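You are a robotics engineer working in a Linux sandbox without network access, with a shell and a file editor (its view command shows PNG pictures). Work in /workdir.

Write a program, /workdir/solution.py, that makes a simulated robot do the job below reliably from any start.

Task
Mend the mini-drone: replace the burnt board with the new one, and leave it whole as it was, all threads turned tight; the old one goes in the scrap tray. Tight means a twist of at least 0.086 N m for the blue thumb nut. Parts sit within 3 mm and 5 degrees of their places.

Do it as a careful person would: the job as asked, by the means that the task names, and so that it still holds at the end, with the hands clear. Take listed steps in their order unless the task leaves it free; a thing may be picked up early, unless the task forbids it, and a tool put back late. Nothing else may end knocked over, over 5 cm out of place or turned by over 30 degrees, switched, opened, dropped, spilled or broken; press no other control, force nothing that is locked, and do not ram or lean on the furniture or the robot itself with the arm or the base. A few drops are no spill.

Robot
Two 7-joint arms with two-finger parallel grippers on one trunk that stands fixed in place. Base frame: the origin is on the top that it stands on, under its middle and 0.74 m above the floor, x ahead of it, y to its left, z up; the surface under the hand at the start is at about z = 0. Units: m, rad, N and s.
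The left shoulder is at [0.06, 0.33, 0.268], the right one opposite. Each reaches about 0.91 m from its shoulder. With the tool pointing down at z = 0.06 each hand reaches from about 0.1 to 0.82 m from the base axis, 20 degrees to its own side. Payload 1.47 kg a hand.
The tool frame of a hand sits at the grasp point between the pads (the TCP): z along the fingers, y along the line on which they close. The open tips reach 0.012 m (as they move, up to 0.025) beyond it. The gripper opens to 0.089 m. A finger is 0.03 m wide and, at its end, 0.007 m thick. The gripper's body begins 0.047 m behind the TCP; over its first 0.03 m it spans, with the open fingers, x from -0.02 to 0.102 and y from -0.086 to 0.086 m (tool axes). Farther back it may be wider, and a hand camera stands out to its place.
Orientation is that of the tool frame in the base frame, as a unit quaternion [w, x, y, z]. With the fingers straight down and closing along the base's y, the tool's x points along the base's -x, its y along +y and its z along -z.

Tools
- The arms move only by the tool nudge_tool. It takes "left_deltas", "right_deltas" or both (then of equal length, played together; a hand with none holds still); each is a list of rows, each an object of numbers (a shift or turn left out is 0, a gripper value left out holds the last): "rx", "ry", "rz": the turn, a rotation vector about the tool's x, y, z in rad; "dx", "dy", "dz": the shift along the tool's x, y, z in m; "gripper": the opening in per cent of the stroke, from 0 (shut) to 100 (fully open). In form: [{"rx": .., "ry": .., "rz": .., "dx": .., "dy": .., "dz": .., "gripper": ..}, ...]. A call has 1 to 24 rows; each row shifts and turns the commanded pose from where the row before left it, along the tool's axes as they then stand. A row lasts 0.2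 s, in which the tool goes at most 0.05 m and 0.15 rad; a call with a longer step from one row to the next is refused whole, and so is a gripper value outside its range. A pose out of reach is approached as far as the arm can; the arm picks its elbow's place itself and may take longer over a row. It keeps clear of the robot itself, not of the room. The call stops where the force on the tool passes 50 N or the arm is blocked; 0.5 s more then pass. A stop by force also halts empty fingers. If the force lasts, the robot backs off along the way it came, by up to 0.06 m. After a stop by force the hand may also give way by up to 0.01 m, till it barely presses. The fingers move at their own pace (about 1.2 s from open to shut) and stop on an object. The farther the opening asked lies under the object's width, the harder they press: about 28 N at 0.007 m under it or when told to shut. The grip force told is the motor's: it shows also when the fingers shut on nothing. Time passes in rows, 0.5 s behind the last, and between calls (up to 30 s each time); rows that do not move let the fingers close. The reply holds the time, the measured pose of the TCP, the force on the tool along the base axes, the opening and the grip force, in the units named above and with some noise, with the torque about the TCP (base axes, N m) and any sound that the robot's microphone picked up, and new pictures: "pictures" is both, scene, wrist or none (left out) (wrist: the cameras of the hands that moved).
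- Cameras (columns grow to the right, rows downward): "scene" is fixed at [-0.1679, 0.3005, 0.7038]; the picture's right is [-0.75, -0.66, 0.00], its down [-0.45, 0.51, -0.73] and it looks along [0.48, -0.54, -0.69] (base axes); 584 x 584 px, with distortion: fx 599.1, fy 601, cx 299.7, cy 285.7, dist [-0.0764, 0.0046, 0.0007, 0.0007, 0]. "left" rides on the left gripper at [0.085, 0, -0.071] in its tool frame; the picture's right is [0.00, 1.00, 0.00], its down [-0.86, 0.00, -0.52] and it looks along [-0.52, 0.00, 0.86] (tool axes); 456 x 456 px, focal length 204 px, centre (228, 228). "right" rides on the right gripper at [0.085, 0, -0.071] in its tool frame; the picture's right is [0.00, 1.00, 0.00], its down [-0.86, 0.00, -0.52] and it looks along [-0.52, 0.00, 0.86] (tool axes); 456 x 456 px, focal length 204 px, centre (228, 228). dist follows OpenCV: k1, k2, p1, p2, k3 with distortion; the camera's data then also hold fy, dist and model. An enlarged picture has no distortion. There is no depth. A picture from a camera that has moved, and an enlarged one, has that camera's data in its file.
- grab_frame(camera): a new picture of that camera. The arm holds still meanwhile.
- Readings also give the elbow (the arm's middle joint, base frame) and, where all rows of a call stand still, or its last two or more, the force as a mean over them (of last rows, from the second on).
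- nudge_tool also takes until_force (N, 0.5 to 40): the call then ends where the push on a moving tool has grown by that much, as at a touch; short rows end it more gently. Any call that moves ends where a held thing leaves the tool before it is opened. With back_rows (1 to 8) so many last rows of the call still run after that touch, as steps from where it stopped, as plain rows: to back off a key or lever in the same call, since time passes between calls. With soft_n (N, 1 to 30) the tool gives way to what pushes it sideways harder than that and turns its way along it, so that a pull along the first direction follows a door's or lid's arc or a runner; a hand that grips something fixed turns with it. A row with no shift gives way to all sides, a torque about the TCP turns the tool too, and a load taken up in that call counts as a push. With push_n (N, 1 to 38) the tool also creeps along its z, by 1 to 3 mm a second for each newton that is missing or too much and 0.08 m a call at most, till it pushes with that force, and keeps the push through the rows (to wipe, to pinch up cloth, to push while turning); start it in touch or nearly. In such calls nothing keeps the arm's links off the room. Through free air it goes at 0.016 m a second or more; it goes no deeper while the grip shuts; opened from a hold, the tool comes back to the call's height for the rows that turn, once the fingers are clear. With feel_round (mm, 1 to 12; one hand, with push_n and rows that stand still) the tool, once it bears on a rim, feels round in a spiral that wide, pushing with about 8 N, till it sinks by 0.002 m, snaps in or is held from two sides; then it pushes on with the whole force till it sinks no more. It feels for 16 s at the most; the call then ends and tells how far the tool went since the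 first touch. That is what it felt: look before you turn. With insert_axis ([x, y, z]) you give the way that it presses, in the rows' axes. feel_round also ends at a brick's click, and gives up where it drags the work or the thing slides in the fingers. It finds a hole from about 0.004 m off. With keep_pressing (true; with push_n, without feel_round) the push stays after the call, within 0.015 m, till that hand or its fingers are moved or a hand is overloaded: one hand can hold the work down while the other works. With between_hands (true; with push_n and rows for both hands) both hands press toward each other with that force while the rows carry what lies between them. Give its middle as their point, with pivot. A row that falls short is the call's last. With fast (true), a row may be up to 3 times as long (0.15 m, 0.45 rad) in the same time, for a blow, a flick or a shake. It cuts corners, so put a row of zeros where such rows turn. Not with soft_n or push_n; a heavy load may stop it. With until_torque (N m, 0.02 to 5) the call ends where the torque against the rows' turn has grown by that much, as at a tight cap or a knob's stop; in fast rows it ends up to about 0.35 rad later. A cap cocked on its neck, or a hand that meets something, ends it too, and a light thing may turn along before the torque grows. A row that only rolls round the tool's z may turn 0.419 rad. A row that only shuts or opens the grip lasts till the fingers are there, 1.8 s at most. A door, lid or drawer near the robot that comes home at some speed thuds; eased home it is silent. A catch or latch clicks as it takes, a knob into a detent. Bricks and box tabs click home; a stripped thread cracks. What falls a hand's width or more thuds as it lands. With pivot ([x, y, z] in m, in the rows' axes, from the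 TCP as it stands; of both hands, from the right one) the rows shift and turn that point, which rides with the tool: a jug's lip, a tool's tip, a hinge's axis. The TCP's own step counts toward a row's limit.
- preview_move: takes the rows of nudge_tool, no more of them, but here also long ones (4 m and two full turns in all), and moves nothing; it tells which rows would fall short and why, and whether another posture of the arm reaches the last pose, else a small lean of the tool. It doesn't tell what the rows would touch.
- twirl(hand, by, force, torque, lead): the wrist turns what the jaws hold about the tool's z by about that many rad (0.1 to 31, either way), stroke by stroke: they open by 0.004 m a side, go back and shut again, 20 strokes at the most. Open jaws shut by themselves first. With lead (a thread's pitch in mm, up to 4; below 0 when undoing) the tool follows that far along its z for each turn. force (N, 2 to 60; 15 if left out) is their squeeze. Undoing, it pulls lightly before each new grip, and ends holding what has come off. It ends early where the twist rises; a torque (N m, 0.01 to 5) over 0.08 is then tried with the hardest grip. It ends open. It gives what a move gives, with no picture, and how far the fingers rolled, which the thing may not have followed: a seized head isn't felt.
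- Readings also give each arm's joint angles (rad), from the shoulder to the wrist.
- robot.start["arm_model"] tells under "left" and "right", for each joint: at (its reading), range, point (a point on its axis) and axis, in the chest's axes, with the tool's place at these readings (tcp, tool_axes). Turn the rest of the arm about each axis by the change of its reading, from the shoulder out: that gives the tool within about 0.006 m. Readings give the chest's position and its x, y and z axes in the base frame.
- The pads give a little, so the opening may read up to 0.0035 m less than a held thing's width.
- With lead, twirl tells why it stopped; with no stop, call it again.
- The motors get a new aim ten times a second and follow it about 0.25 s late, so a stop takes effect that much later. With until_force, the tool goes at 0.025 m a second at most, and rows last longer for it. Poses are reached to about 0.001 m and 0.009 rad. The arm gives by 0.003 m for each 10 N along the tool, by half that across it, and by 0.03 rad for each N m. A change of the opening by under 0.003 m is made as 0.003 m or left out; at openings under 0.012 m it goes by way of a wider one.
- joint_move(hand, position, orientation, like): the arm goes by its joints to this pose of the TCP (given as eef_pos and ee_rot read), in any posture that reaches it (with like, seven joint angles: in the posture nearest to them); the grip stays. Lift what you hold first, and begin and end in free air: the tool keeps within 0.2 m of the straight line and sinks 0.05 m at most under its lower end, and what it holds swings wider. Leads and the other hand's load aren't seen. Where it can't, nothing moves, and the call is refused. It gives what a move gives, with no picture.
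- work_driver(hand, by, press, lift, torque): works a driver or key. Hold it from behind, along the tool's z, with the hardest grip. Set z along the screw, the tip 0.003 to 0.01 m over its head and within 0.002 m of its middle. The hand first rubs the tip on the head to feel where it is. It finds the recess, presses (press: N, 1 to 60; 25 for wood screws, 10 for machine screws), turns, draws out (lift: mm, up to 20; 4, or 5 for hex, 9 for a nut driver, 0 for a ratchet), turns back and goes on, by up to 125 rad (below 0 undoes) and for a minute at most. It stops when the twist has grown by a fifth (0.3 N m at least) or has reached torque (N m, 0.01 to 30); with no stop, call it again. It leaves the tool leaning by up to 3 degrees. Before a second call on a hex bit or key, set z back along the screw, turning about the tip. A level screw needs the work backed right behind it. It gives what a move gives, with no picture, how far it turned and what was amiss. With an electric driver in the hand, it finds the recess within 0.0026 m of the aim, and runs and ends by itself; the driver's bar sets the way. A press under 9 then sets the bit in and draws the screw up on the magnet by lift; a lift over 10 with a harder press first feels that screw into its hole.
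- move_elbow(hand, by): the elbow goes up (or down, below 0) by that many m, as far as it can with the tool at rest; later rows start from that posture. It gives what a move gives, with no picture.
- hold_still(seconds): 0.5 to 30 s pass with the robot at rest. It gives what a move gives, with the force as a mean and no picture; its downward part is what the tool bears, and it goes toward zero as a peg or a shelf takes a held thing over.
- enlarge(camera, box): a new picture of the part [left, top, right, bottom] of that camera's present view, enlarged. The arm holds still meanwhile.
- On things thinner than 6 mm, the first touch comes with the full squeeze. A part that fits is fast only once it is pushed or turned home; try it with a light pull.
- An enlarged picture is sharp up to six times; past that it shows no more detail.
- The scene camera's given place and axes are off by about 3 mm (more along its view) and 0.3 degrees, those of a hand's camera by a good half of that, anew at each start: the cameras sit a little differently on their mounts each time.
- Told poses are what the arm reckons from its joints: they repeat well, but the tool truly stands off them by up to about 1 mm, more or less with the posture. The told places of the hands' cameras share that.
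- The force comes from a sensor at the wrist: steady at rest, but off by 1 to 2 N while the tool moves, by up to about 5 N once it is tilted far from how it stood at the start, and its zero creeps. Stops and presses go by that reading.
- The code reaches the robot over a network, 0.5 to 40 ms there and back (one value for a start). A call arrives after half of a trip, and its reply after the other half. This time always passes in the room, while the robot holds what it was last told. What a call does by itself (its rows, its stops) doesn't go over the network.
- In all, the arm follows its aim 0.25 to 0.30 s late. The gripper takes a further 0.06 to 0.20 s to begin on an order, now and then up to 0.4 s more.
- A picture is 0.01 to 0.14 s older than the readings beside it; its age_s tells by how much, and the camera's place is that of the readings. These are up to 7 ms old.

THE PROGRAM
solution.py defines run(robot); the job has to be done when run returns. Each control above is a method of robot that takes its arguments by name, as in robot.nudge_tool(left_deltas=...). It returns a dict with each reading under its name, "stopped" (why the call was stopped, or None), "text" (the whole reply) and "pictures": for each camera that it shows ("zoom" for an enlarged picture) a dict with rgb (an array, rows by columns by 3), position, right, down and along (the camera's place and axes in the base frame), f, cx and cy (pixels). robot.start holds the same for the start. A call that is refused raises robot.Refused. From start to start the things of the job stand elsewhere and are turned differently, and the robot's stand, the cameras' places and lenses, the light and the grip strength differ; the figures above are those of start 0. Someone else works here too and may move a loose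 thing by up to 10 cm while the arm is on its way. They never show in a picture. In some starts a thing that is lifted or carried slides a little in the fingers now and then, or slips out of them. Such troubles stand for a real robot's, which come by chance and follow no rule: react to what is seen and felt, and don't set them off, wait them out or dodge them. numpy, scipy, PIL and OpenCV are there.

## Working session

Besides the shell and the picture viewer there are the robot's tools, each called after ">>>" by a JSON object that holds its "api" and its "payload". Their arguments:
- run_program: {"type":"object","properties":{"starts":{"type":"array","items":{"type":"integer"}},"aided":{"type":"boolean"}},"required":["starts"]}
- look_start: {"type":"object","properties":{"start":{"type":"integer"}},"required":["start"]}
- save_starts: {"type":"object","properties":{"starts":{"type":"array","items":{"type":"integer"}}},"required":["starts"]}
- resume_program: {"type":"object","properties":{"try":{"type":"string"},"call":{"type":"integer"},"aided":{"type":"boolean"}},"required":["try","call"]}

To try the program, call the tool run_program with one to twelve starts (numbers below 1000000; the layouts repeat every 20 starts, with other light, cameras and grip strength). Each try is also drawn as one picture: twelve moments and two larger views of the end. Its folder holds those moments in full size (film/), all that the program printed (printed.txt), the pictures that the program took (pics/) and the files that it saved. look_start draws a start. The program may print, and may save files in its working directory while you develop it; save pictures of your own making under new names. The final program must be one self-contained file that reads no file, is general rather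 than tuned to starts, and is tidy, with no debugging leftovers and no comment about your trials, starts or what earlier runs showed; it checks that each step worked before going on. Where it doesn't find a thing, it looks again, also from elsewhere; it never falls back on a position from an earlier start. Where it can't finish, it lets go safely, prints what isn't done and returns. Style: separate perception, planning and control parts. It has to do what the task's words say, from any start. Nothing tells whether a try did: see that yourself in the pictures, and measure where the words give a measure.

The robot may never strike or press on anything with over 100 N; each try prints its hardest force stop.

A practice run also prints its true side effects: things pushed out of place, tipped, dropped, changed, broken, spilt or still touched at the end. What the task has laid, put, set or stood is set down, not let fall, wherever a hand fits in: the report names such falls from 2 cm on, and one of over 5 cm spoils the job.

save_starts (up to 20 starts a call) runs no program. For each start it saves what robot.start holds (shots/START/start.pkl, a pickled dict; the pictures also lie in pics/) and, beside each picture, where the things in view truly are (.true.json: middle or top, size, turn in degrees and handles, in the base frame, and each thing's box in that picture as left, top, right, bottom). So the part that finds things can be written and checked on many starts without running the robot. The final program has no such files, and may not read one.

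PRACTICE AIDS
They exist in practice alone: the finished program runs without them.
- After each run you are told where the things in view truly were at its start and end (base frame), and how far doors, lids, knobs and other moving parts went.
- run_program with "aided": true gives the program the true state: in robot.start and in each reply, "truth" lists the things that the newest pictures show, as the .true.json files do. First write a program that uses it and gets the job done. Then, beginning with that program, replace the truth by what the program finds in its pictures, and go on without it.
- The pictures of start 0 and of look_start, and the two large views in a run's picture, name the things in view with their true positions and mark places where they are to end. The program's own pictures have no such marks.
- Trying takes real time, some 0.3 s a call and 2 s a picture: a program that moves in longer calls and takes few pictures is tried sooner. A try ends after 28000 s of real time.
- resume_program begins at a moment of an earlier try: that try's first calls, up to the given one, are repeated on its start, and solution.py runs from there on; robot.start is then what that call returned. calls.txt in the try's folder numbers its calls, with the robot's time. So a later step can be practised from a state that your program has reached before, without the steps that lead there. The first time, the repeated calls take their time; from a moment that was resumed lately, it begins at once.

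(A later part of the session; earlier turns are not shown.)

```bash
cd /workdir && wc -l src/*.py && cat src/00_head.py src/10_models.py
```

```text
  106 src/00_head.py
  244 src/10_models.py
  136 src/20_fit.py
  236 src/30_table.py
  292 src/40_plan.py
  242 src/50_control.py
  209 src/60_bench.py
  322 src/70_job.py
 1787 total
"""Mend the mini-drone: swap its burnt board for the new one and close it up again.

The left hand does the work; the right one holds the drone down while the nuts are screwed on.

Parts of this file:
  geometry    rigid poses as 4 x 4 matrices
  models      shapes and sizes of the parts
  perception  colour maps of the table, and edge fits of the models in close pictures
  planning    arm postures, free places on the table and grasps
  control     guarded moves, grips and screwing strokes
  tracking    looking for the parts, and noting where they are
  job         the steps of the repair, each one checked before the next
"""
import collections
import itertools
import re

import cv2
import numpy as np
from scipy.spatial.transform import Rotation

MM = 1e-3


class Trouble(Exception):
    """The job can't be finished."""


class Setback(Trouble):
    """A step went wrong, and may be tried again."""


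# ======================================================================================
# Geometry
# ======================================================================================

def turn(vector):
    return Rotation.from_rotvec(vector).as_matrix()


def turn_vector(matrix):
    return Rotation.from_matrix(matrix[:3, :3]).as_rotvec()


def pose(place=(0, 0, 0), axes=np.eye(3)):
    out = np.eye(4)
    out[:3, :3], out[:3, 3] = axes, place
    return out


def level(place, yaw):
    return pose(place, turn([0, 0, yaw]))


def inverse(frame):
    return np.linalg.inv(frame)


def carry(frame, points):
    return np.asarray(points, float) @ frame[:3, :3].T + frame[:3, 3]


def shifted(frame, by):
    return pose(frame[:3, 3] + by, frame[:3, :3])


def raised(frame, by):
    return shifted(frame, [0, 0, by])


def box(x_range, y_range, z_range):
    return np.array(list(itertools.product(x_range, y_range, z_range)))


def wrap(angle):
    return (angle + np.pi) % (2 * np.pi) - np.pi


def heading(angle):
    return np.array([np.cos(angle), np.sin(angle), 0.0])


def yaw_of(frame):
    return np.arctan2(frame[1, 0], frame[0, 0])


def tilt_of(frame):
    return np.arccos(np.clip(frame[2, 2], -1, 1))


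def flat_gap(a, b):
    return float(np.hypot(a[0] - b[0], a[1] - b[1]))


HALF_TURN = level([0, 0, 0], np.pi)
FINGERS_DOWN = np.diag([-1.0, 1.0, -1.0])


def tool_pose(place, yaw):
    """Fingers straight down; the hand camera stands behind the TCP and looks toward yaw."""
    return pose(place, turn([0, 0, yaw]) @ FINGERS_DOWN)


def tool_yaw(frame):
    return np.arctan2(-frame[0, 1], frame[1, 1])


# ======================================================================================
# Models (millimetres; origin in the middle of the underside, x toward the drone's nose)
# ======================================================================================

PLATE_Z = 0.033           # the drone's top plate above the table
STUDS = np.array([[0.031, 0, 0], [-0.031, 0, 0]])
STUD_HEIGHT = 0.028
DUCTS = box((-0.048, 0.048), (-0.048, 0.048), [0])
DUCT_RADIUS, DUCT_HEIGHT = 0.045, 0.030
PAD_HEIGHT = 0.008
TRAY_FLOOR = 0.004
PITCH = 0.0007
THREAD_LEAD = PITCH / (2 * np.pi)       # per radian
THREAD_LENGTH = 0.004     # a loose nut rests this far above its seat

# Mixes of red, green and blue that are high on one side of an edge and low on the other.
LIGHT, TEAL, BLUE, GOLD, RED = range(5)
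MIXES = np.array([[0.33, 0.34, 0.33], [-1.0, 1.4, -0.4], [0.0, -1.0, 1.0], [0.7, 0.3, -0.6], [1.0, -0.6, -0.4]],
                 np.float32)


def rectangle(x0, x1, y0, y1):
    return np.array([[x0, y0], [x1, y0], [x1, y1], [x0, y1]], float)


def disc(x, y, radius, corners=24):
    angle = np.arange(corners) * 2 * np.pi / corners
    return np.c_[x + radius * np.cos(angle), y + radius * np.sin(angle)]


def rounded(half_x, half_y, radius):
    arcs = []
    for quarter, (sx, sy) in enumerate([(1, 1), (-1, 1), (-1, -1), (1, -1)]):
        angle = (quarter + np.linspace(0, 1, 7)) * np.pi / 2
        arcs.append(np.c_[sx * (half_x - radius) + radius * np.cos(angle),
                          sy * (half_y - radius) + radius * np.sin(angle)])
    return np.vstack(arcs)


def arrow(tail, neck, tip, shaft, head):
    return np.array([[tail, -shaft], [neck, -shaft], [neck, -head], [tip, 0],
                     [neck, head], [neck, shaft], [tail, shaft]], float)


class Model:
    """The edges of a part that a camera can find, and a plain painting of it from above.

    Each edge sample has a place, a tangent with the higher value of its colour mix on the
    left, and may be seen only from eyes that face (+1) or don't face (-1) its wall.
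    """

    def __init__(self, name, size):
        self.name, self.size = name, np.array(size) * MM
        self.samples, self.posts, self.paints = [], [], []

    def edge(self, outline, z, mix, step=1.5, hole=False, facing=0):
        for a, b in zip(outline, np.roll(outline, -1, axis=0)):
            length = np.linalg.norm(b - a)
            count = max(1, int(length / step + 0.01))
            along = (b - a) / length
            for point in a + np.outer((np.arange(count) + 0.5) / count, b - a):
                self.samples.append([*(point * MM), z * MM, *(-along if hole else along), 0, mix, facing])

    def wall(self, outline, bottom, top, mix, step=1.5):
        """The silhouette of an upright prism."""
        self.edge(outline, top, mix, step, facing=-1)
        self.edge(outline, bottom, mix, step, facing=1)

    def post(self, x, y, radius, bottom, top, mix):
        """The two sides of an upright cylinder."""
        self.posts.append((np.array([x, y]) * MM, radius * MM, np.arange(bottom, top, 1.0) * MM, mix))

    def paint(self, outline, colour):
        self.paints.append((outline * MM, colour))

    def edges_from(self, eye):
        """Places, tangents and mixes of the edges that an eye (in the part's frame) sees."""
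        rows = np.array(self.samples).reshape(-1, 8)
        sight = eye - rows[:, :3]
        faces = (rows[:, 4] * sight[:, 0] - rows[:, 3] * sight[:, 1]) / np.linalg.norm(sight, axis=1)
        rows = [rows[(rows[:, 7] == 0) | (rows[:, 7] * faces > 0.03)]]
        for middle, radius, heights, mix in self.posts:
            toward = eye[:2] - middle
            if np.linalg.norm(toward) > 0.25 * eye[2]:
                side = np.array([-toward[1], toward[0]]) / np.linalg.norm(toward)
                rows += [[[*(middle + sign * radius * side), z, 0, 0, sign, mix, 0] for z in heights]
                         for sign in (1, -1)]
        rows = np.vstack(rows)
        return rows[:, :3], rows[:, 3:6], rows[:, 6].astype(int)

    def picture(self, yaw, grain):
        """The painting turned by yaw, at grain metres a pixel, and its mask."""
        fine = 4
        half = int(max(np.linalg.norm(outline, axis=1).max() for outline, _ in self.paints) / grain) + 1
        canvas = np.zeros(((2 * half + 1) * fine,) * 2 + (4,), np.uint8)
        for outline, colour in self.paints:
            points = (outline @ turn([0, 0, yaw])[:2, :2].T / grain + half + 0.5) * fine - 0.5
            cv2.fillPoly(canvas, [np.round(points).astype(np.int32)], (*colour, 255))
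        canvas = cv2.resize(canvas, (2 * half + 1,) * 2, interpolation=cv2.INTER_AREA).astype(np.float32)
        return canvas[..., :3], (canvas[..., 3] > 250).astype(np.float32)


class Turned(Model):
    """A bored stack of cylinders, each (radius, bottom, top), that may be seen from any side."""

    def __init__(self, name, size, drums, bore, mix):
        super().__init__(name, size)
        self.drums, self.bore, self.mix = np.array(drums) * MM, bore * MM, mix

    @staticmethod
    def pierced(drum, eye, points):
        """Whether the lines from the eye through the points pass through the drum."""
        sight = points - eye
        ends = np.sort((drum[1:] - eye[2]) / (sight[:, 2:] + 1e-9), axis=1)
        nearest = np.clip(-sight[:, :2] @ eye[:2] / ((sight[:, :2] ** 2).sum(1) + 1e-12), *ends.T)
        return np.linalg.norm(eye[:2] + nearest[:, None] * sight[:, :2], axis=1) < drum[0] + 0.3 * MM

    def edges_from(self, eye):
        outward = np.c_[disc(0, 0, 1, 48), np.zeros(48)]
        around, across = np.cross([0, 0, 1], outward), np.cross([0, 0, 1], eye)
        distance, edges = np.linalg.norm(eye), []
        for index, (radius, bottom, top) in enumerate(self.drums):
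            rows = []
            for z, facing in ((top, -1), (bottom, 1)):
                rim, above = radius * outward + [0, 0, z], np.sign(eye[2] - z)
                rows += list(np.c_[rim, above * around][facing * above * ((eye - rim) * outward).sum(1) > 0.03 * distance])
            if np.linalg.norm(across) > 0.25 * distance:
                rows += [[*(sign * radius * across[:2] / np.linalg.norm(across)), z, 0, 0, sign]
                         for sign in (1, -1) for z in np.arange(bottom + 0.6 * MM, top, MM)]
            rows = np.array(rows).reshape(-1, 6)
            for other in np.delete(self.drums, index, axis=0):
                rows = rows[~self.pierced(other, eye, rows[:, :3])]
            edges.append(rows)
        z = self.size[2] * (eye[2] > 0)
        if abs(eye[2] - z) > 0.35 * distance:
            edges.append(np.c_[self.bore * outward + [0, 0, z], -np.sign(eye[2]) * around][::2])
        rows = np.vstack(edges)
        return rows[:, :3], rows[:, 3:], np.full(len(rows), self.mix)


def board_model():
    board = Model("board", (34, 34, 9))
    board.paint(rounded(17, 17, 3.5), (25, 70, 45))
    board.paint(rectangle(-6.5, 10.5, -7.5, 7.5), (30, 30, 36))
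    board.paint(rectangle(-17, -11.2, -4.3, 4.3), (130, 130, 130))
    board.paint(rectangle(14.6, 17, -8.5, 8.5), (140, 125, 50))
    mark = arrow(-4.63, 1.2, 8.72, 2.08, 5.77)
    board.paint(mark, (195, 190, 180))
    board.edge(mark, 7.9, LIGHT, step=0.8)
    for side in (1, -1):
        socket = rectangle(-8.82, 8.82, *sorted((side * 12.8, side * 17.28)))
        board.paint(socket, (185, 180, 165))
        board.wall(socket, 4.8, 8.7, LIGHT)
        for end in (1, -1):
            board.paint(disc(end * 12.75, side * 12.75, 3), (25, 55, 95))
            board.edge(disc(end * 12.75, side * 12.75, 3, 16), 8.8, BLUE, facing=-1)
            board.edge(disc(end * 12.75, side * 12.75, 1.42, 10), 8.8, BLUE, hole=True)
    for y in np.arange(-4, 5) * 1.98:
        board.edge(rectangle(14.77, 17.19, y - 0.66, y + 0.66), 4.8, GOLD, step=2)
    return board


def canopy_model(vents):
    canopy = Model("canopy", (84, 45, 20))
    canopy.wall(rounded(42.08, 22.55, 9), 0, 20, TEAL, step=3)
    for x in np.arange(-15, 16, 6) if vents else ():
        canopy.edge(rectangle(x - 1.2, x + 1.2, -14, 14), 20, TEAL, step=3, hole=True)
    return canopy


def tray_model():
    tray = Model("tray", (100, 100, 22))
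    tray.wall(rounded(49.5, 49.5, 8), 0, 22, RED, step=4)
    return tray


def plate_model(bare):
    """The drone's top plate with its studs; the arrow on it shows only while it is bare."""
    plate = Model("plate", (91, 48, 28))
    plate.edge(rounded(45.3, 24, 9), 0, LIGHT, step=3, hole=True, facing=-1)
    for end in (1, -1):
        plate.post(end * 31, 0, 2.14, 3, 25, LIGHT)
        plate.wall(disc(end * 31, 0, 2.1, 20), 0, 27, LIGHT)
    if bare:
        mark = arrow(-8.24, -1.02, 8.36, 2.61, 7.2)
        plate.paint(rectangle(-20, 20, -20, 20), (40, 42, 50))
        plate.paint(mark, (220, 220, 220))
        plate.edge(mark, 0.35, LIGHT, step=0.8)
    return plate


def drone_model():
    """The ducted frame as it looks from above, with or without what sits on its plate."""
    drone = Model("drone", (190, 190, 33))
    drone.paint(disc(0, 0, 70), (110, 105, 100))
    for x, y in rectangle(-48, 48, -48, 48):
        drone.paint(disc(x, y, 52), (150, 145, 135))
    drone.paint(rectangle(-8, 8, -55, 55), (55, 55, 58))
    for x, y in rectangle(-48, 48, -48, 48):
        drone.paint(disc(x, y, 47), (175, 172, 168))
        drone.paint(disc(x, y, 43), (105, 92, 90))
        drone.paint(disc(x, y, 32), (95, 58, 68))
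        drone.paint(disc(x, y, 12), (28, 28, 32))
    drone.paint(rounded(45, 24, 9), (32, 48, 52))
    return drone


BOARD, TRAY, DRONE = board_model(), tray_model(), drone_model()
CANOPY, CANOPY_SHELL = canopy_model(vents=True), canopy_model(vents=False)
NUT = Turned("thumb nut", (16, 16, 12), [(8.06, 3.9, 11.35), (5.5, 0.3, 3.9)], 2.4, BLUE)
PLATE, BARE_PLATE = plate_model(bare=False), plate_model(bare=True)


MOUNTED, HELD, ASIDE, ASTRAY, SCRAPPED = range(5)


class Part:
    """A part of the drone: how it is held, where it belongs and where it was last seen."""

    def __init__(self, name, model, tip_height=0.0, gap=0.0, entry=0.0, seat=(0, 0, 0), burnt=None, state=MOUNTED):
        self.name, self.model, self.burnt, self.state = name, model, burnt, state
        self.width = model.size[1]
        self.opening = self.width + gap
        self.tip_height = tip_height        # of the fingertips over its underside
        self.entry = entry                  # height over its seat at which it meets its pins or studs
        self.seat = level(seat, 0)          # in the frame of the drone's plate
        self.quarters = {NUT: np.arange(8) / 2, CANOPY: (0, 2)}.get(model, range(4))
        self.leeway = {NUT: 0.0014, CANOPY: 0.004}.get(model, 0.003)      # one that stops no higher over its seat is in
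        self.pose = None
        self.rise = 0.0                     # how far a nut stands up its thread
        self.tight = False

    @property
    def mounted(self):
        return self.state == MOUNTED

    @property
    def middle(self):
        return carry(self.pose, [0, 0, self.model.size[2] / 2])

    @property
    def toppled(self):
        return tilt_of(self.pose) > 0.8
```

```bash
cd /workdir && cat src/20_fit.py
```

```text
# ======================================================================================
# Perception: pictures and edge fits
# ======================================================================================

class View:
    """A picture with its camera.

    mount corrects the told camera in its own axes.
    """

    def __init__(self, picture, mount=np.zeros(6)):
        self.rgb = np.asarray(picture["rgb"], np.float32)
        axes = np.array([picture["right"], picture["down"], picture["along"]], float).T
        self.told = pose(picture["position"], Rotation.from_matrix(axes).as_matrix())
        self.focal = np.array([picture["f"], picture.get("fy", picture["f"])])
        self.centre = np.array([picture["cx"], picture["cy"]]) - 0.5
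        self.bend = picture.get("dist", (0, 0))[:2]
        self.mixed = cv2.GaussianBlur(self.rgb @ MIXES.T, (0, 0), 1.0)
        self.correct(mount)
        self.open = np.ones(self.rgb.shape[:2], np.uint8)

    def hide(self, boxes):
        """Leave out what lies behind these boxes, each given by its corners."""
        for corners in boxes:
            cv2.fillConvexPoly(self.open, cv2.convexHull(self.project(corners).clip(-1e4, 1e4).astype(np.int32)), 0)

    def correct(self, mount):
        self.mount = np.array(mount, float)
        self.camera = self.told @ pose(mount[:3], turn(mount[3:]))
        self.eye = self.camera[:3, 3]

    def project(self, points):
        local = (points - self.eye) @ self.camera[:3, :3]
        flat = local[..., :2] / np.maximum(local[..., 2:], 1e-3)
        spread = np.minimum((flat ** 2).sum(-1, keepdims=True), 1.0)
        return flat * (1 + self.bend[0] * spread + self.bend[1] * spread ** 2) * self.focal + self.centre

    def grain_at(self, point):
        """Metres a pixel at that point."""
        return float((point - self.eye) @ self.camera[:3, 2] / self.focal[0])

    def shows(self, pixels):
        last = np.array(self.rgb.shape[1::-1]) - 1
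        cells = np.round(pixels).clip(0, last).astype(int)
        return np.all((pixels > 1) & (pixels < last - 1), axis=-1) & (self.open[cells[..., 1], cells[..., 0]] > 0)


def find_edges(view, model, frame, reach):
    """Look across each model edge, up to reach metres to either side, for the picture's edge.

    Gives the samples in view, their normals in the picture, where along the normal
    the edge lies, and whether one was found.
    """
    points, tangents, mixes = model.edges_from(carry(inverse(frame), view.eye))
    pixels = view.project(carry(frame, points))
    shown = view.shows(pixels)
    points, tangents, mixes, pixels = points[shown], tangents[shown], mixes[shown], pixels[shown]
    if len(points) == 0:
        return points, pixels, np.zeros(0), np.zeros(0, bool)
    along = view.project(carry(frame, points + 1e-4 * tangents)) - pixels
    along /= np.linalg.norm(along, axis=1, keepdims=True) + 1e-12
    outward = np.c_[-along[:, 1], along[:, 0]]
    span = max(2.0, reach / view.grain_at(frame[:3, 3]))
    offsets = np.arange(-np.ceil(span) - 2, np.ceil(span) + 2.1, 0.5)
    grid = (pixels[:, None] + offsets[None, :, None] * outward[:, None]).astype(np.float32)
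    rows = np.arange(len(points))
    profile = cv2.remap(view.mixed, grid[..., 0], grid[..., 1], cv2.INTER_LINEAR,
                        borderMode=cv2.BORDER_REPLICATE)[rows, :, mixes]
    fall, offsets = profile[:, :-4] - profile[:, 4:], offsets[2:-2]
    peak = (fall[:, 1:-1] >= fall[:, :-2]) & (fall[:, 1:-1] > fall[:, 2:])
    best = 1 + np.argmax(peak * fall[:, 1:-1] * np.exp(-0.5 * (offsets[1:-1] / span) ** 2), axis=1)
    before, top, after = fall[rows, best - 1], fall[rows, best], fall[rows, best + 1]
    found = peak[rows, best - 1] & (top > 4)
    for mix in set(mixes):
        found[mixes == mix] &= top[mixes == mix] > 0.2 * np.percentile(top[mixes == mix], 80)
    offset = offsets[best] + 0.25 * (after - before) / np.maximum(2 * top - before - after, 1e-6) * found
    return points, outward, (pixels * outward).sum(1) + offset, found


def edge_misses(view, frame, edges):
    """How far, in metres, the found edges lie from the model's."""
    points, outward, where, _ = edges
    return (where - (view.project(carry(frame, points)) * outward).sum(1)) * view.grain_at(frame[:3, 3])


def support(views, model, frame):
    """The share of the model's edges that the pictures bear out."""
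    hits = []
    for view in views:
        edges = find_edges(view, model, frame, 0.8 * MM)
        near = max(0.25 * MM, 0.7 * view.grain_at(frame[:3, 3]))
        hits.append(edges[3] & (np.abs(edge_misses(view, frame, edges)) < near))
    hits = np.concatenate(hits)
    return hits.sum() / max(len(hits), 30)


# How far a fit may stray from its guess: along x, y and z, and turning about them.
FREE = np.array([0.02, 0.02, 0.01, 0.5, 0.5, 0.5])
LYING = np.array([0.02, 0.02, 0.003, 2e-4, 2e-4, 0.5])
AT_HEIGHT = np.array([0.02, 0.02, 2e-5, 2e-4, 2e-4, 0.5])
IN_JAWS = np.array([0.002, 0.0005, 0.005, 0.002, 0.1, 0.005])      # in the tool's axes
MOUNT_SLACK = np.array([0.002, 0.002, 0.002, 0.003, 0.003, 0.003])


def fit(views, model, guess, slack=FREE, reach=2.5 * MM, axes=np.eye(3), with_mount=False):
    """Move the model from its guess till its edges lie on those in the pictures.

    With with_mount the hand camera's mount is corrected too. Gives the pose and its support.
    """
    def apply(values):
        if with_mount:
            for view in views:
                view.correct(values[6:])
        return pivot @ pose(values[:3], turn(values[3:6])) @ inverse(pivot) @ guess

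    def misses(values):
        frame = apply(values)
        return np.concatenate([edge_misses(view, frame, found)[found[3]] for view, found in zip(views, edges)])

    pivot = pose(carry(guess, [0, 0, model.size[2] / 2]), axes)
    values = np.r_[np.zeros(6), views[0].mount] if with_mount else np.zeros(6)
    slack = np.r_[slack, MOUNT_SLACK] if with_mount else slack
    for span in np.geomspace(reach, 0.5 * MM, 7):
        edges = [find_edges(view, model, apply(values), span) for view in views]
        if sum(found[3].sum() for found in edges) < 12:
            return apply(values), 0.0
        for _ in range(3):
            miss = misses(values)
            slope = np.array([misses(values + step) - miss for step in 1e-6 * np.eye(len(values))]).T / 1e-6
            weight = 1 / (1 + (miss / (0.3 * span)) ** 2) ** 2 / (0.6 * span) ** 2
            values = values - np.linalg.solve(slope.T @ (weight[:, None] * slope) + np.diag(slack ** -2.0),
                                              slope.T @ (weight * miss) + values / slack ** 2)
    frame = apply(values)
    return frame, support(views, model, frame)
```

```bash
cd /workdir && cat src/30_table.py
```

```text
# ======================================================================================
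# Perception: the table from above
# ======================================================================================

class Grid:
    """Square cells on a level plane; columns run along the base's x and rows along its y."""

    def __init__(self, x0, x1, y0, y1, grain):
        self.corner, self.grain = np.array([x0, y0]), grain
        self.x, self.y = np.meshgrid(np.arange(x0, x1, grain), np.arange(y0, y1, grain))

    def place(self, cell):
        return self.corner + np.asarray(cell) * self.grain

    def read(self, layer, points):
        cells = np.round((np.asarray(points)[..., :2] - self.corner) / self.grain).astype(int)
        return layer[cells[..., 1].clip(0, layer.shape[0] - 1), cells[..., 0].clip(0, layer.shape[1] - 1)]

    def near(self, point, radius):
        return np.hypot(self.x - point[0], self.y - point[1]) < radius

    def under(self, frame, half_x, half_y):
        along, dx, dy = heading(yaw_of(frame)), self.x - frame[0, 3], self.y - frame[1, 3]
        return (np.abs(dx * along[0] + dy * along[1]) < half_x) & (np.abs(dy * along[0] - dx * along[1]) < half_y)

    def brush(self, width):
        return cv2.getStructuringElement(cv2.MORPH_ELLIPSE, (2 * round(width / self.grain / 2) + 1,) * 2)

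    def depth_in(self, mask):
        return cv2.distanceTransform(mask.astype(np.uint8), cv2.DIST_L2, 5) * self.grain

    def flatten(self, view, z):
        """The picture laid onto the plane at height z, and the cells that it shows."""
        pixels = view.project(np.stack([self.x, self.y, np.full_like(self.x, z)], -1)).astype(np.float32)
        shrink = self.grain / view.grain_at(np.array([self.x.mean(), self.y.mean(), z]))
        rgb = cv2.GaussianBlur(view.rgb, (0, 0), 0.4 * shrink) if shrink > 1.5 else view.rgb
        rgb = cv2.remap(rgb, pixels[..., 0], pixels[..., 1], cv2.INTER_LINEAR, borderMode=cv2.BORDER_REPLICATE)
        return rgb, view.shows(pixels)


TABLE = Grid(0.0, 0.58, -0.50, 0.28, 1.5 * MM)


def patch(point, half, grain=0.6 * MM):
    return Grid(point[0] - half, point[0] + half, point[1] - half, point[1] + half, grain)


def coloured(rgb, name):
    red, green, blue = np.moveaxis(rgb + 3, -1, 0)
    if name == "teal":
        return (green > 1.7 * red) & (blue > 0.75 * green) & (blue < 1.3 * green) & (green > 30)
    if name == "blue":
        return (blue > 1.45 * green) & (blue > 2 * red) & (blue > 45)
    if name == "green":
        return (green > 1.35 * red) & (green > 1.15 * blue) & (green > 20)
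    if name == "red":
        return (red > 1.9 * green) & (blue < 1.25 * green) & (red > 40)
    if name == "pink":
        return (red > 1.25 * green) & (red < 2.1 * green) & (blue > 1.03 * green) & (green > 45)
    return (red > 1.5 * green) & (green > 1.25 * blue) & (red > 28)         # scorched brown


def blobs(grid, view, z, colour, least, most, gaps=0.005):
    """Patches of that colour and area on the plane z, as level poses with x along their length."""
    rgb, shown = grid.flatten(view, z)
    mask = (coloured(cv2.GaussianBlur(rgb, (0, 0), 0.7), colour) & shown).astype(np.uint8)
    mask = cv2.morphologyEx(mask, cv2.MORPH_CLOSE, grid.brush(gaps))
    found = []
    for outline in cv2.findContours(mask, cv2.RETR_EXTERNAL, cv2.CHAIN_APPROX_NONE)[0]:
        area = (cv2.contourArea(cv2.convexHull(outline)) + len(outline) / 2) * grid.grain ** 2
        if least < area < most:
            middle, (wide, high), angle = cv2.minAreaRect(outline)
            score = 1 - abs(np.log(area / np.sqrt(least * most))) / np.log(most / least)
            found.append((score, level([*grid.place(middle), z], np.radians(angle + 90 * (high > wide)))))
    return sorted(found, key=lambda item: -item[0])


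def likenesses(grid, view, z, model, where, step, count, full_turn=2 * np.pi):
    """The places on the plane z that look most like the model's painting, with their scores."""
    rgb, shown = grid.flatten(view, z)
    best, best_yaw = np.full(shown.shape, -1.0), np.zeros(shown.shape)
    for yaw in np.arange(0, full_turn - 1e-6, step):
        painting, mask = model.picture(yaw, grid.grain)
        mean = (painting * mask[..., None]).sum((0, 1)) / mask.sum()
        pattern = (painting - mean) * mask[..., None]
        agree = sum(cv2.filter2D(rgb[..., c], -1, pattern[..., c]) for c in range(3))
        spread = cv2.filter2D((rgb ** 2).sum(-1), -1, mask) - (cv2.filter2D(rgb, -1, mask) ** 2).sum(-1) / mask.sum()
        score = agree / np.sqrt((pattern ** 2).sum() * (np.maximum(spread, 0) + 150 * mask.sum()))
        best_yaw[score > best] = yaw
        best = np.maximum(best, score)
    best[~(shown & where)] = -1
    found = []
    for _ in range(count):
        row, column = np.unravel_index(np.argmax(best), best.shape)
        place = grid.place((column, row))
        found.append((best[row, column], level([*place, z], best_yaw[row, column])))
        best[grid.near(place, 0.6 * model.size[0])] = -1
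    return found


def sightings(grid, view, model, z, where=True):
    """Where a part that stands at height z may be, best first, as (score, pose)."""
    coarse = grid.grain > 1 * MM
    if model is CANOPY:
        found = blobs(grid, view, z + 0.01, "teal", 0.0022, 0.0075)
    elif model is NUT:
        found = blobs(grid, view, z + 0.007, "blue", 0.00009, 0.0006, gaps=0.003)
    elif model is DRONE:
        found = likenesses(grid, view, z + 0.028, model, where, np.radians(7.5), 2, np.pi)
    elif model is BOARD:
        found = likenesses(grid, view, z + 0.007, model, where, np.radians(15 if coarse else 10), 4 if coarse else 2)
        if coarse:
            found += blobs(grid, view, z + 0.005, "green", 0.00025, 0.0025, gaps=0.015)
    else:
        found = likenesses(grid, view, z, model, where, np.radians(6), 1)
    where = np.broadcast_to(where, grid.x.shape)
    return [(score, level([*frame[:2, 3], z], yaw_of(frame))) for score, frame in found
            if score > 0.3 and grid.read(where, frame[:2, 3])]


def agreed(per_view, gap=0.02):
    """Sightings of several views merged; those that several views share come first."""
    merged = []
    for score, frame in sorted(sum(per_view, []), key=lambda item: -item[0]):
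        same = [item for item in merged if flat_gap(item[1][:2, 3], frame[:2, 3]) < gap]
        if same:
            same[0][0] += score
        else:
            merged.append([score, frame])
    return sorted(merged, key=lambda item: -item[0])


def regions_with(mask, seeds):
    """The connected regions of the mask that hold any of the seed cells."""
    labels = cv2.connectedComponents(mask.astype(np.uint8))[1]
    return mask & np.isin(labels, labels[seeds & mask])


def bare_table(views, drone):
    """The cells that show plain table in every view that has them; blank paper farther off is left out."""
    seen, taken = np.zeros((2,) + TABLE.x.shape, bool)
    for view in views:
        rgb, shown = TABLE.flatten(view, 0.0)
        rgb = cv2.GaussianBlur(rgb, (0, 0), 0.8) + 5
        light = rgb.mean(-1)
        tint = rgb / light[..., None]
        middle = shown & (TABLE.x < 0.4)
        if middle.sum() < 1000:
            continue
        stained = np.abs(tint - np.median(tint[middle], axis=0)).max(-1) > 0.11
        dark = light < 0.45 * np.median(light[middle])
        marked = np.abs(light / cv2.GaussianBlur(light, (0, 0), 2.5) - 1) > 0.055
        seen |= shown
        taken |= shown & (stained | dark | marked)
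    taken = cv2.morphologyEx(taken.astype(np.uint8), cv2.MORPH_CLOSE, TABLE.brush(0.02))
    count, labels, stats, _ = cv2.connectedComponentsWithStats(taken)
    specks = stats[:, cv2.CC_STAT_AREA] * TABLE.grain ** 2 < 3e-5
    plain = (seen & ((taken == 0) | specks[labels])).astype(np.uint8)
    plain[[0, -1]] = plain[:, [0, -1]] = 0
    return regions_with(cv2.morphologyEx(plain, cv2.MORPH_OPEN, TABLE.brush(0.02)) > 0, TABLE.x < drone[0, 3] + 0.1)


def scorched_area(view, board):
    """Square metres of brown burn marks on a board."""
    grid = patch(board[:2, 3], 0.02, 0.3 * MM)
    rgb, shown = grid.flatten(view, board[2, 3] + 0.007)
    brown = coloured(cv2.GaussianBlur(rgb, (0, 0), 1.0), "brown") & shown & grid.under(board, 0.013, 0.015)
    return cv2.morphologyEx(brown.astype(np.uint8), cv2.MORPH_OPEN, grid.brush(1.2 * MM)).sum() * grid.grain ** 2


def on_plane(view, frame, z):
    """The pose moved along the line of sight to the height z."""
    sight = view.eye - frame[:3, 3]
    return shifted(frame, sight * (z - frame[2, 3]) / sight[2])


def fit_in_depth(views, model, start, slack):
    """Fit a part whose height and tilt are open, from starts along the first camera's line of sight."""
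    tilts = [(0, 0)] + [(0.2 * x, 0.2 * y) for x, y in rectangle(-1, 1, -1, 1) if slack is FREE]
    best = start, 0.0
    for (about_x, about_y), rise in itertools.product(tilts, (0, 0.006, -0.006)):
        guess = on_plane(views[0], start, start[2, 3] + rise) @ pose(axes=turn([about_x, about_y, 0]))
        best = max(best, fit(views, model, guess, slack), key=lambda item: item[1])
        if not 0.12 < best[1] < 0.72:
            break
    frame, share = best
    return (frame, share) if tilt_of(frame) > 0.05 else (level(frame[:3, 3], yaw_of(frame)), share)


def fit_loose_nut(views, start, grounds):
    """Fit a nut that may stand, be upside down or lie on its side, at one of the heights in grounds."""
    def worth(found):
        frame, share = found
        underside = carry(frame, half)[2] - (NUT.size[2] if abs(frame[2, 2]) > 0.7 else NUT.size[0]) / 2
        return share + 0.015 * frame[2, 2] - 25 * min(np.abs(grounds - underside).min(), 0.004)

    half = NUT.size * [0, 0, 0.5]
    stances = [([0, 0, 0], LYING), ([np.pi, 0, 0], LYING)] + [(np.pi / 2 * heading(k * np.pi / 4), FREE) for k in range(8)]
    return max((fit(views, NUT, start @ pose(half, turn(lean)) @ pose(-half), slack) for lean, slack in stances), key=worth)


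def recognise(views, part, guess, slack, grounds=None):
    """The part's pose in close pictures of the place where it was guessed to be, or None.

    A part that lies loose may be at any of the heights in grounds.
    """
    model, planes = part.model, [guess[2, 3]]
    for z in () if grounds is None else grounds:
        planes += [z] * int(np.abs(np.subtract(planes, z)).min() > 0.006)
    best = None, 0.55
    for centre in (on_plane(views[0], guess, z)[:3, 3] for z in planes if views):
        reach = 0.02 if model is NUT and grounds is None else 0.035 + 0.6 * model.size[0]
        seen = sightings(patch(centre, reach), views[0], model, centre[2])
        for _, start in sorted(seen, key=lambda item: flat_gap(item[1][:2, 3], centre) - 0.1 * item[0]):
            if model is CANOPY:
                start = start if np.cos(yaw_of(start) - yaw_of(guess)) > 0 else start @ HALF_TURN
                start = fit(views[:1], CANOPY_SHELL, start, AT_HEIGHT, reach=6 * MM)[0]
            if model is NUT and grounds is not None:
                frame, share = fit_loose_nut(views, start, grounds)
            else:
                frame, share = fit_in_depth(views, model, fit(views[:1], model, start, AT_HEIGHT)[0], slack)
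            if share > best[1] and (part.burnt is None or part.burnt == (scorched_area(views[0], frame) > 2e-5)):
                best = frame, share
                break
        if best[1] > 0.7:
            break
    return best[0]


def mount_from(views, frames):
    """The part's true place and the shift of the camera that explain where views at several yaws saw it."""
    yaws = [turn([0, 0, yaw_of(view.told)]) for view in views]
    terms = np.vstack([np.c_[np.eye(2), -yaw[:2, :2]] for yaw in yaws])
    x, y, across, along = np.linalg.lstsq(terms, np.ravel([frame[:2, 3] for frame in frames]), rcond=None)[0]
    return np.array([x, y]), np.r_[views[0].told[:3, :3].T @ yaws[0] @ [across, along, 0], 0, 0, 0]
```

```bash
cd /workdir && cat src/40_plan.py
```

```text
# ======================================================================================
# Planning
# ======================================================================================

MAST = np.array([0.0, 0.0])
LEFT_SHOULDER = np.array([0.06, 0.33])
RIGHT_SHOULDER = np.array([0.06, -0.33])
CRUISE = 0.135            # height of the TCP at which hand and load pass over the work
REACH = 0.69              # from the shoulder, with the fingers pointing down
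STROKE = 0.089
FINGER_HALF_WIDTH, FINGER_THICKNESS = 0.015, 0.007
STEADYING_GAP, STEADYING_LEAN = 0.04, 0.65      # of the right hand while it holds the drone down
MOST_PITCH = 1.1          # with the camera up, before the wrist comes too near the table
WRIST_SWEEP = 2.6         # to either side, in screwing strokes
CAMERA_BACK = box([0.102], (-0.03, 0.03), (-0.08, -0.047))
HAND_BODY = np.vstack([box(np.linspace(-0.02, 0.035, 3), np.linspace(-0.086, 0.086, 7), [-0.047]),
                       box(np.linspace(0.055, 0.102, 3), np.linspace(-0.03, 0.03, 3), [-0.047]),
                       *[np.c_[disc(0, 0, 0.05, 8), np.full(8, z)] for z in (-0.08, -0.13, -0.18, -0.23)]])


def tip_reach(opening):
    """How far the fingertips reach beyond the TCP."""
    return np.interp(opening, [0, 0.016, 0.034, 0.045, 0.06, 0.089], [0.0243, 0.0251, 0.0246, 0.0235, 0.0209, 0.0123])


def easy_yaw(place):
    """The yaw of the tool at which the wrist's last joint stands in the middle of its range."""
    return np.pi + np.arctan2(place[1] - LEFT_SHOULDER[1], place[0] - LEFT_SHOULDER[0])


def wrist_angle(frame):
    return wrap(tool_yaw(frame) - easy_yaw(frame[:3, 3]))


def rows_along(poses, stride=0.03, swing=0.145):
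    """The rows that take the tool through the poses without winding the wrist past its ends."""
    rows = []
    for start, end in zip(poses, poses[1:]):
        yaws = [easy_yaw(frame[:3, 3]) + wrist_angle(frame) for frame in (start, end)]
        leans = [turn([0, 0, -yaw]) @ frame[:3, :3] for yaw, frame in zip(yaws, (start, end))]
        lean, way = turn_vector(leans[0].T @ leans[1]), end[:3, 3] - start[:3, 3]
        count = int(max(np.linalg.norm(way) / stride, (abs(yaws[1] - yaws[0]) + np.linalg.norm(lean)) / swing)) + 1
        steps = [pose(start[:3, 3] + s * way, turn([0, 0, np.interp(s, [0, 1], yaws)]) @ leans[0] @ turn(s * lean))
                 for s in np.linspace(0, 1, count + 1)]
        for step in (inverse(a) @ b for a, b in zip(steps, steps[1:])):
            rows.append(dict(zip(("dx", "dy", "dz", "rx", "ry", "rz"), map(float, (*step[:3, 3], *turn_vector(step))))))
    return rows


def route(start, goal):
    """Poses from start to goal: up, across where the hand is free to turn, and down."""
    def way_out(frame):
        above = raised(frame, max(0.0, CRUISE - frame[2, 3]))
        clear = above.copy()
        for column in (MAST, RIGHT_SHOULDER):
            clear[:2, 3] = column + (clear[:2, 3] - column) * max(1.0, 0.19 / flat_gap(clear[:2, 3], column))
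        return [frame, above, clear]

    turning = np.linalg.norm(turn_vector(inverse(start) @ goal))
    if flat_gap(start[:2, 3], goal[:2, 3]) < 0.07 and turning < 0.35:
        top = max(start[2, 3], goal[2, 3])
        poses = [start, raised(start, top - start[2, 3]), raised(goal, top - goal[2, 3]), goal]
    else:
        poses = way_out(start) + way_out(goal)[::-1]
    return [start] + [a for a, b in zip(poses[1:], poses) if not np.allclose(a, b, atol=1e-3) and a is not goal] + [goal]


class Layout:
    """What a survey shows of the table: the tray, the pad, bare cells, and how high the rest may stand."""

    def __init__(self, views, drone):
        self.tray = self.pad = None
        self.renew(views)
        self.bare = bare_table(views, drone)
        known = TABLE.under(drone, 0.115, 0.115)
        for frame, half in ((self.pad, 0.057), (self.tray, 0.065)):
            if frame is not None:
                known |= TABLE.under(frame, half, half)
        bulky = cv2.morphologyEx((~self.bare & ~known).astype(np.uint8), cv2.MORPH_OPEN, TABLE.brush(0.065)) > 0
        self.depth = TABLE.depth_in(bulky)
        leaning = regions_with(bulky, (TABLE.x > TABLE.x.max() - 0.01) & (np.abs(TABLE.y - drone[1, 3]) < 0.1))
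        slope = np.maximum(self.depth, np.cumsum(leaning, axis=1) * TABLE.grain)      # the leaflet rises from its foot
        self.bulk = bulky * np.clip(0.06 + 1.3 * slope, np.where(leaning & (TABLE.y < 0.1), 0.06, 0.09), 0.27)
        self.furnish(drone, [])

    def renew(self, views):
        trays = agreed([blobs(TABLE, view, 0.012, "red", 0.006, 0.02) for view in views])
        pads = agreed([blobs(TABLE, view, PAD_HEIGHT, "pink", 0.004, 0.011) for view in views])
        self.tray = trays[0][1] if trays else self.tray
        self.pad = pads[0][1] if pads else self.pad

    def furnish(self, drone, parts):
        """Work out the heights, and the room on the bare table, with the drone and these parts in their places."""
        blocks = [(TABLE.near(duct, DUCT_RADIUS + 0.003), DUCT_HEIGHT) for duct in carry(drone, DUCTS)]
        blocks.append((TABLE.under(drone, 0.046, 0.024), PLATE_Z))
        blocks += [(TABLE.near(stud, 0.005), PLATE_Z + STUD_HEIGHT) for stud in carry(drone, STUDS)]
        for part in parts:
            size = np.full(3, part.width) if part.toppled else part.model.size
            blocks.append((TABLE.under(level(part.middle, yaw_of(part.pose)), *size[:2] / 2), part.middle[2] + size[2] / 2))
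        if self.pad is not None:
            blocks.append((TABLE.under(self.pad, 0.045, 0.045), PAD_HEIGHT))
        if self.tray is not None:
            whole = TABLE.under(self.tray, 0.053, 0.053)
            blocks += [(whole, TRAY_FLOOR), (whole & ~TABLE.under(self.tray, 0.044, 0.044), 0.022)]
        self.things = np.max([cells * height for cells, height in blocks], axis=0)
        self.heights = np.maximum(self.things, self.bulk)
        self.free = self.bare & ~TABLE.near(drone[:2, 3], 0.125) & (TABLE.depth_in(self.things == 0) > 0.008)
        return self

    def grounds_near(self, point, radius):
        """The heights of what a thing may lie on there."""
        return np.unique(np.r_[0.0, self.things[TABLE.near(point, radius)]].round(3))

    def settled(self, frame):
        """The pose of a part that lies flat, set onto the table, the pad or the tray's floor if it is about that high."""
        grounds = self.grounds_near(frame[:2, 3], 0.01)
        drop = min(frame[2, 3] - grounds[grounds < 0.01], key=abs)
        return raised(frame, -drop) if tilt_of(frame) < 0.01 and abs(drop) < 0.004 else frame

    def crowding(self, frame):
        """How deep, in metres, the hand's body may dip into what stands around."""
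        points = carry(frame, HAND_BODY)
        dips = np.maximum(TABLE.read(self.heights, points) + 0.01 - points[:, 2], 0)
        return float(dips.sum() / 30 + dips.max() / 6)


def awkwardness(frame, layout):
    """A cost for a pose of the tool: crowding, nearness to the robot's columns, an arm or a wrist near its ends."""
    body = carry(frame, HAND_BODY)[:, :2]
    columns = sum(max(0.0, 0.1 - np.linalg.norm(body - column, axis=1).min()) for column in (MAST, RIGHT_SHOULDER))
    wrist = abs(wrist_angle(frame))
    stretch = max(0.0, flat_gap(carry(frame, [0, 0, -0.25]), LEFT_SHOULDER) - REACH)
    return 150 * layout.crowding(frame) + 25 * columns + 30 * stretch + 0.05 * wrist + 20 * max(0.0, wrist - 2.7)


def by_cost(options):
    return [option for _, option in sorted(options, key=lambda item: item[0])]


def lookouts(point, yaw, layout):
    """Pairs of tool poses whose camera looks down on the point from two sides, best first."""
    options = []
    for swing, (cost, leads) in itertools.product(np.arange(-3, 5) * np.pi / 4,
                                                  ((0, (0.06, 0)), (0.6, (0, -0.055)), (1.2, (-0.05, -0.1)))):
        pair = [tool_pose(point + lead * heading(yaw + swing) + [0, 0, 0.11], yaw + swing) for lead in leads]
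        options.append((cost + 0.15 * abs(swing) + max(awkwardness(frame, layout) for frame in pair), pair))
    return by_cost(options)


def fingertips(part):
    """Points on the ends of the fingers, from shut on the part to open around it."""
    sides = np.outer([1, -1], np.linspace(part.width / 2, part.opening / 2 + FINGER_THICKNESS, 3)).ravel()
    return box(np.linspace(-FINGER_HALF_WIDTH, FINGER_HALF_WIDTH, 7), sides, [tip_reach(part.width)])


def footing(part, grip):
    """The table's pose in the tool frame when the load stands on it; a toppled nut is tipped up as far as it can be."""
    if grip[2, 2] < -0.7:
        return grip
    axes = (FINGERS_DOWN @ turn([0, MOST_PITCH, 0])).T
    middle = carry(grip, [0, 0, part.model.size[2] / 2])
    return pose(middle - axes[:, 2] * max(part.width / 2, ((middle - fingertips(part)) @ axes[:, 2]).max()), axes)


def parking_poses(part, foot, yaw, layout, near, shunned):
    """Tool poses that stand the held part on bare table, best first, away from the (place, radius) pairs in shunned."""
    half_x, half_y, _ = part.model.size / 2
    footprint = np.vstack([box(np.linspace(-half_x, half_x, 9), np.linspace(-half_y, half_y, 5), [0]),
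                           carry(inverse(foot), fingertips(part))])
    free = np.all([layout.free] + [~TABLE.near(*circle) for circle in shunned], axis=0)
    usable = (free & (TABLE.y > -0.4) & TABLE.near(LEFT_SHOULDER, REACH) & ~TABLE.near(LEFT_SHOULDER, 0.28)
              & ~TABLE.near(MAST, 0.14) & ~TABLE.near(RIGHT_SHOULDER, 0.18))[::7, ::7]
    spots = np.c_[TABLE.x[::7, ::7][usable], TABLE.y[::7, ::7][usable], np.zeros(usable.sum())]
    room, options = TABLE.depth_in(free), []
    for swing in np.arange(-5, 7) * np.pi / 6:
        stand = level([0, 0, 0], yaw + swing - tool_yaw(inverse(foot)))
        margins = TABLE.read(room, spots[:, None] + carry(stand, footprint)).min(1)
        for spot, margin in zip(spots[margins > 0.004], margins[margins > 0.004]):
            tool = shifted(stand @ inverse(foot), spot)
            cost = 0.1 * abs(swing) + 4 * flat_gap(spot, near) + 50 * max(0.0, 0.015 - margin)
            options.append((cost + 8 * max(0.0, 0.2 - flat_gap(spot, MAST)) + awkwardness(tool, layout), tool))
    return by_cost(options)


def tray_poses(tray, grip, layout):
    """Tool poses that lay the held board on the tray's floor, the fingers clear of its rim."""
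    options = []
    for quarter, along, across, pitch in itertools.product(range(4), (0, 0.02, -0.02), (0, 0.01, -0.01), (0, 0.25, -0.25)):
        square = level([*tray[:2, 3], TRAY_FLOOR], yaw_of(tray) + quarter * np.pi / 2)
        tool = square @ pose([along, across, 0.017 * abs(pitch)], turn([0, pitch, 0])) @ inverse(grip)
        options.append((10 * abs(along) + 30 * abs(across) + 3 * abs(pitch) + awkwardness(tool, layout), tool))
    return by_cost(options)


def steadying_poses(drone, layout):
    """Poses of the right tool with both fingertips on a duct's rim, leaning away from the nuts, best first."""
    studs = carry(drone, STUDS)
    chord = np.sqrt(DUCT_RADIUS ** 2 - (STEADYING_GAP / 2 + FINGER_THICKNESS / 2) ** 2)
    options = []
    for duct, toward in itertools.product(carry(drone, DUCTS), np.radians(np.arange(-130, 41, 10))):
        axes = turn([0, 0, toward + np.pi]) @ turn([0, -STEADYING_LEAN, 0]) @ FINGERS_DOWN
        touch = np.array([*duct[:2], DUCT_HEIGHT]) + chord * heading(toward)
        tool = pose(touch - axes @ [FINGER_HALF_WIDTH, 0, tip_reach(STEADYING_GAP)], axes)
        wrist = carry(tool, [0, 0, -0.25])
        near_nuts = 0.1 - ((touch - studs) @ heading(toward)).min()
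        folded = max(0.0, 0.29 - flat_gap(wrist, RIGHT_SHOULDER)) + max(0.0, RIGHT_SHOULDER[1] - 0.05 - wrist[1])
        options.append((300 * layout.crowding(tool) + 30 * near_nuts + 20 * folded, tool))
    return by_cost(options)


def plain_grasp(part, frame, quarter=0):
    """The tool square over the part, its fingertips a little above the part's underside."""
    return frame @ tool_pose([0, 0, part.tip_height + tip_reach(part.width)], quarter * np.pi / 2)


def mounted_grasps(part, layout):
    """Tool poses that take a part off the drone, best first."""
    tools = [plain_grasp(part, part.pose, quarter) for quarter in (part.quarters if part.model is NUT else (0, 2))]
    return by_cost([(awkwardness(tool, layout), tool) for tool in tools])


def screwing_grasp(nut, wrist):
    return plain_grasp(nut, level(nut.pose[:3, 3], easy_yaw(nut.pose[:3, 3]) + wrist))


def free_sweep(nut, other):
    """The widest range of wrist angles round a nut in which the camera passes clear of the other tool's wrist."""
    def clear(wrist):
        corners = carry(inverse(other) @ screwing_grasp(nut, wrist), CAMERA_BACK)
        corners[:, 2] = np.maximum(corners[:, 2] + 0.077, 0)
        return np.linalg.norm(corners, axis=1).min() > 0.058

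    runs = [list(run) for free, run in itertools.groupby(np.linspace(-WRIST_SWEEP, WRIST_SWEEP, 53), clear) if free]
    widest = max(runs, key=len)
    return widest[0], widest[-1]


def bite(part, tool, frame):
    """How much of the part's two sides the fingers would hold."""
    half, top = part.model.size[1] / 2, part.model.size[2]
    rim = carry(inverse(tool) @ frame, box(np.linspace(-half, half, 9), np.linspace(-half, half, 9), [top]))
    sides = [rim[(sign * rim[:, 1] > 0.6 * half) & (np.abs(rim[:, 0]) < FINGER_HALF_WIDTH)] for sign in (1, -1)]
    return min(np.clip(tip_reach(part.width) - side[:, 2], 0, top).mean() if len(side) else 0.0 for side in sides)


def off_the_ground(tool, part, layout):
    """The tool drawn back till its fingertips are clear of all that lies under them."""
    points = carry(tool, fingertips(part))
    return tool @ pose([0, 0, max(0.0, (TABLE.read(layout.things, points) + 0.0015 - points[:, 2]).max()) / tool[2, 2]])


def grasps(part, layout):
    """Tool poses that take a loose part, best first."""
    frame, tip = part.pose, tip_reach(part.width)
    upright = level(frame[:3, 3], yaw_of(frame))
    tilt = turn_vector(frame[:3, :3] @ upright[:3, :3].T)
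    options = []
    for quarter, follow, pitch in itertools.product(part.quarters, (1, 0.5, 0) if tilt_of(frame) else (1,),
                                                    (0, 0.3, -0.3, 0.5, -0.5)):
        axes = turn(follow * tilt) @ plain_grasp(part, upright, quarter)[:3, :3] @ turn([0, pitch, 0])
        tool = off_the_ground(pose(carry(frame, [0, 0, part.tip_height]) - tip * axes[:, 2], axes), part, layout)
        cost = 0.8 * (part.model is BOARD and quarter % 2) + 2 * abs(pitch) + 0.3 * (1 - follow)
        options.append((cost + 600 * max(0.0, 0.0055 - bite(part, tool, frame)) + awkwardness(tool, layout), tool))
    return by_cost(options)


def righting_grasps(nut, layout):
    """Tool poses that take a toppled nut, its top toward the camera, by the corner of the fingers that will be lowest."""
    top = nut.pose[:3, 2]
    on_side = top[2] > -0.7
    options = []
    for swing in (0, 0.3, -0.3) if on_side else np.arange(12) * np.pi / 6:
        tool = tool_pose(nut.middle + [0, 0, tip_reach(nut.width) - 0.006], np.arctan2(-top[1], -top[0]) + swing)
        clear = off_the_ground(tool @ pose([0.008, 0, 0]), nut, layout)
        options.append((on_side * abs(swing) + 300 * (clear - tool)[2, 3] + awkwardness(clear, layout), clear))
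    return by_cost(options)


def held_as(part, tool):
    """The part's pose in the tool frame once the jaws have centred and squared it."""
    grip = inverse(tool) @ part.pose
    axis = grip[:3, np.argmax(np.abs(grip[1, :2]))]
    if part.model is NUT:
        axis = np.cross(grip[:3, 2], np.cross([0, 1, 0], grip[:3, 2]))
        side = axis / np.linalg.norm(axis)
        grip[:3, :2] = np.c_[np.cross(side, grip[:3, 2]), side]
        axis = side
    middle = carry(grip, [0, 0, part.model.size[2] / 2]) * [1, 0, 1]
    axes = turn(np.cross(axis, [0, np.sign(axis[1]), 0])) @ grip[:3, :3]
    return pose(middle - axes[:, 2] * part.model.size[2] / 2, axes)
```

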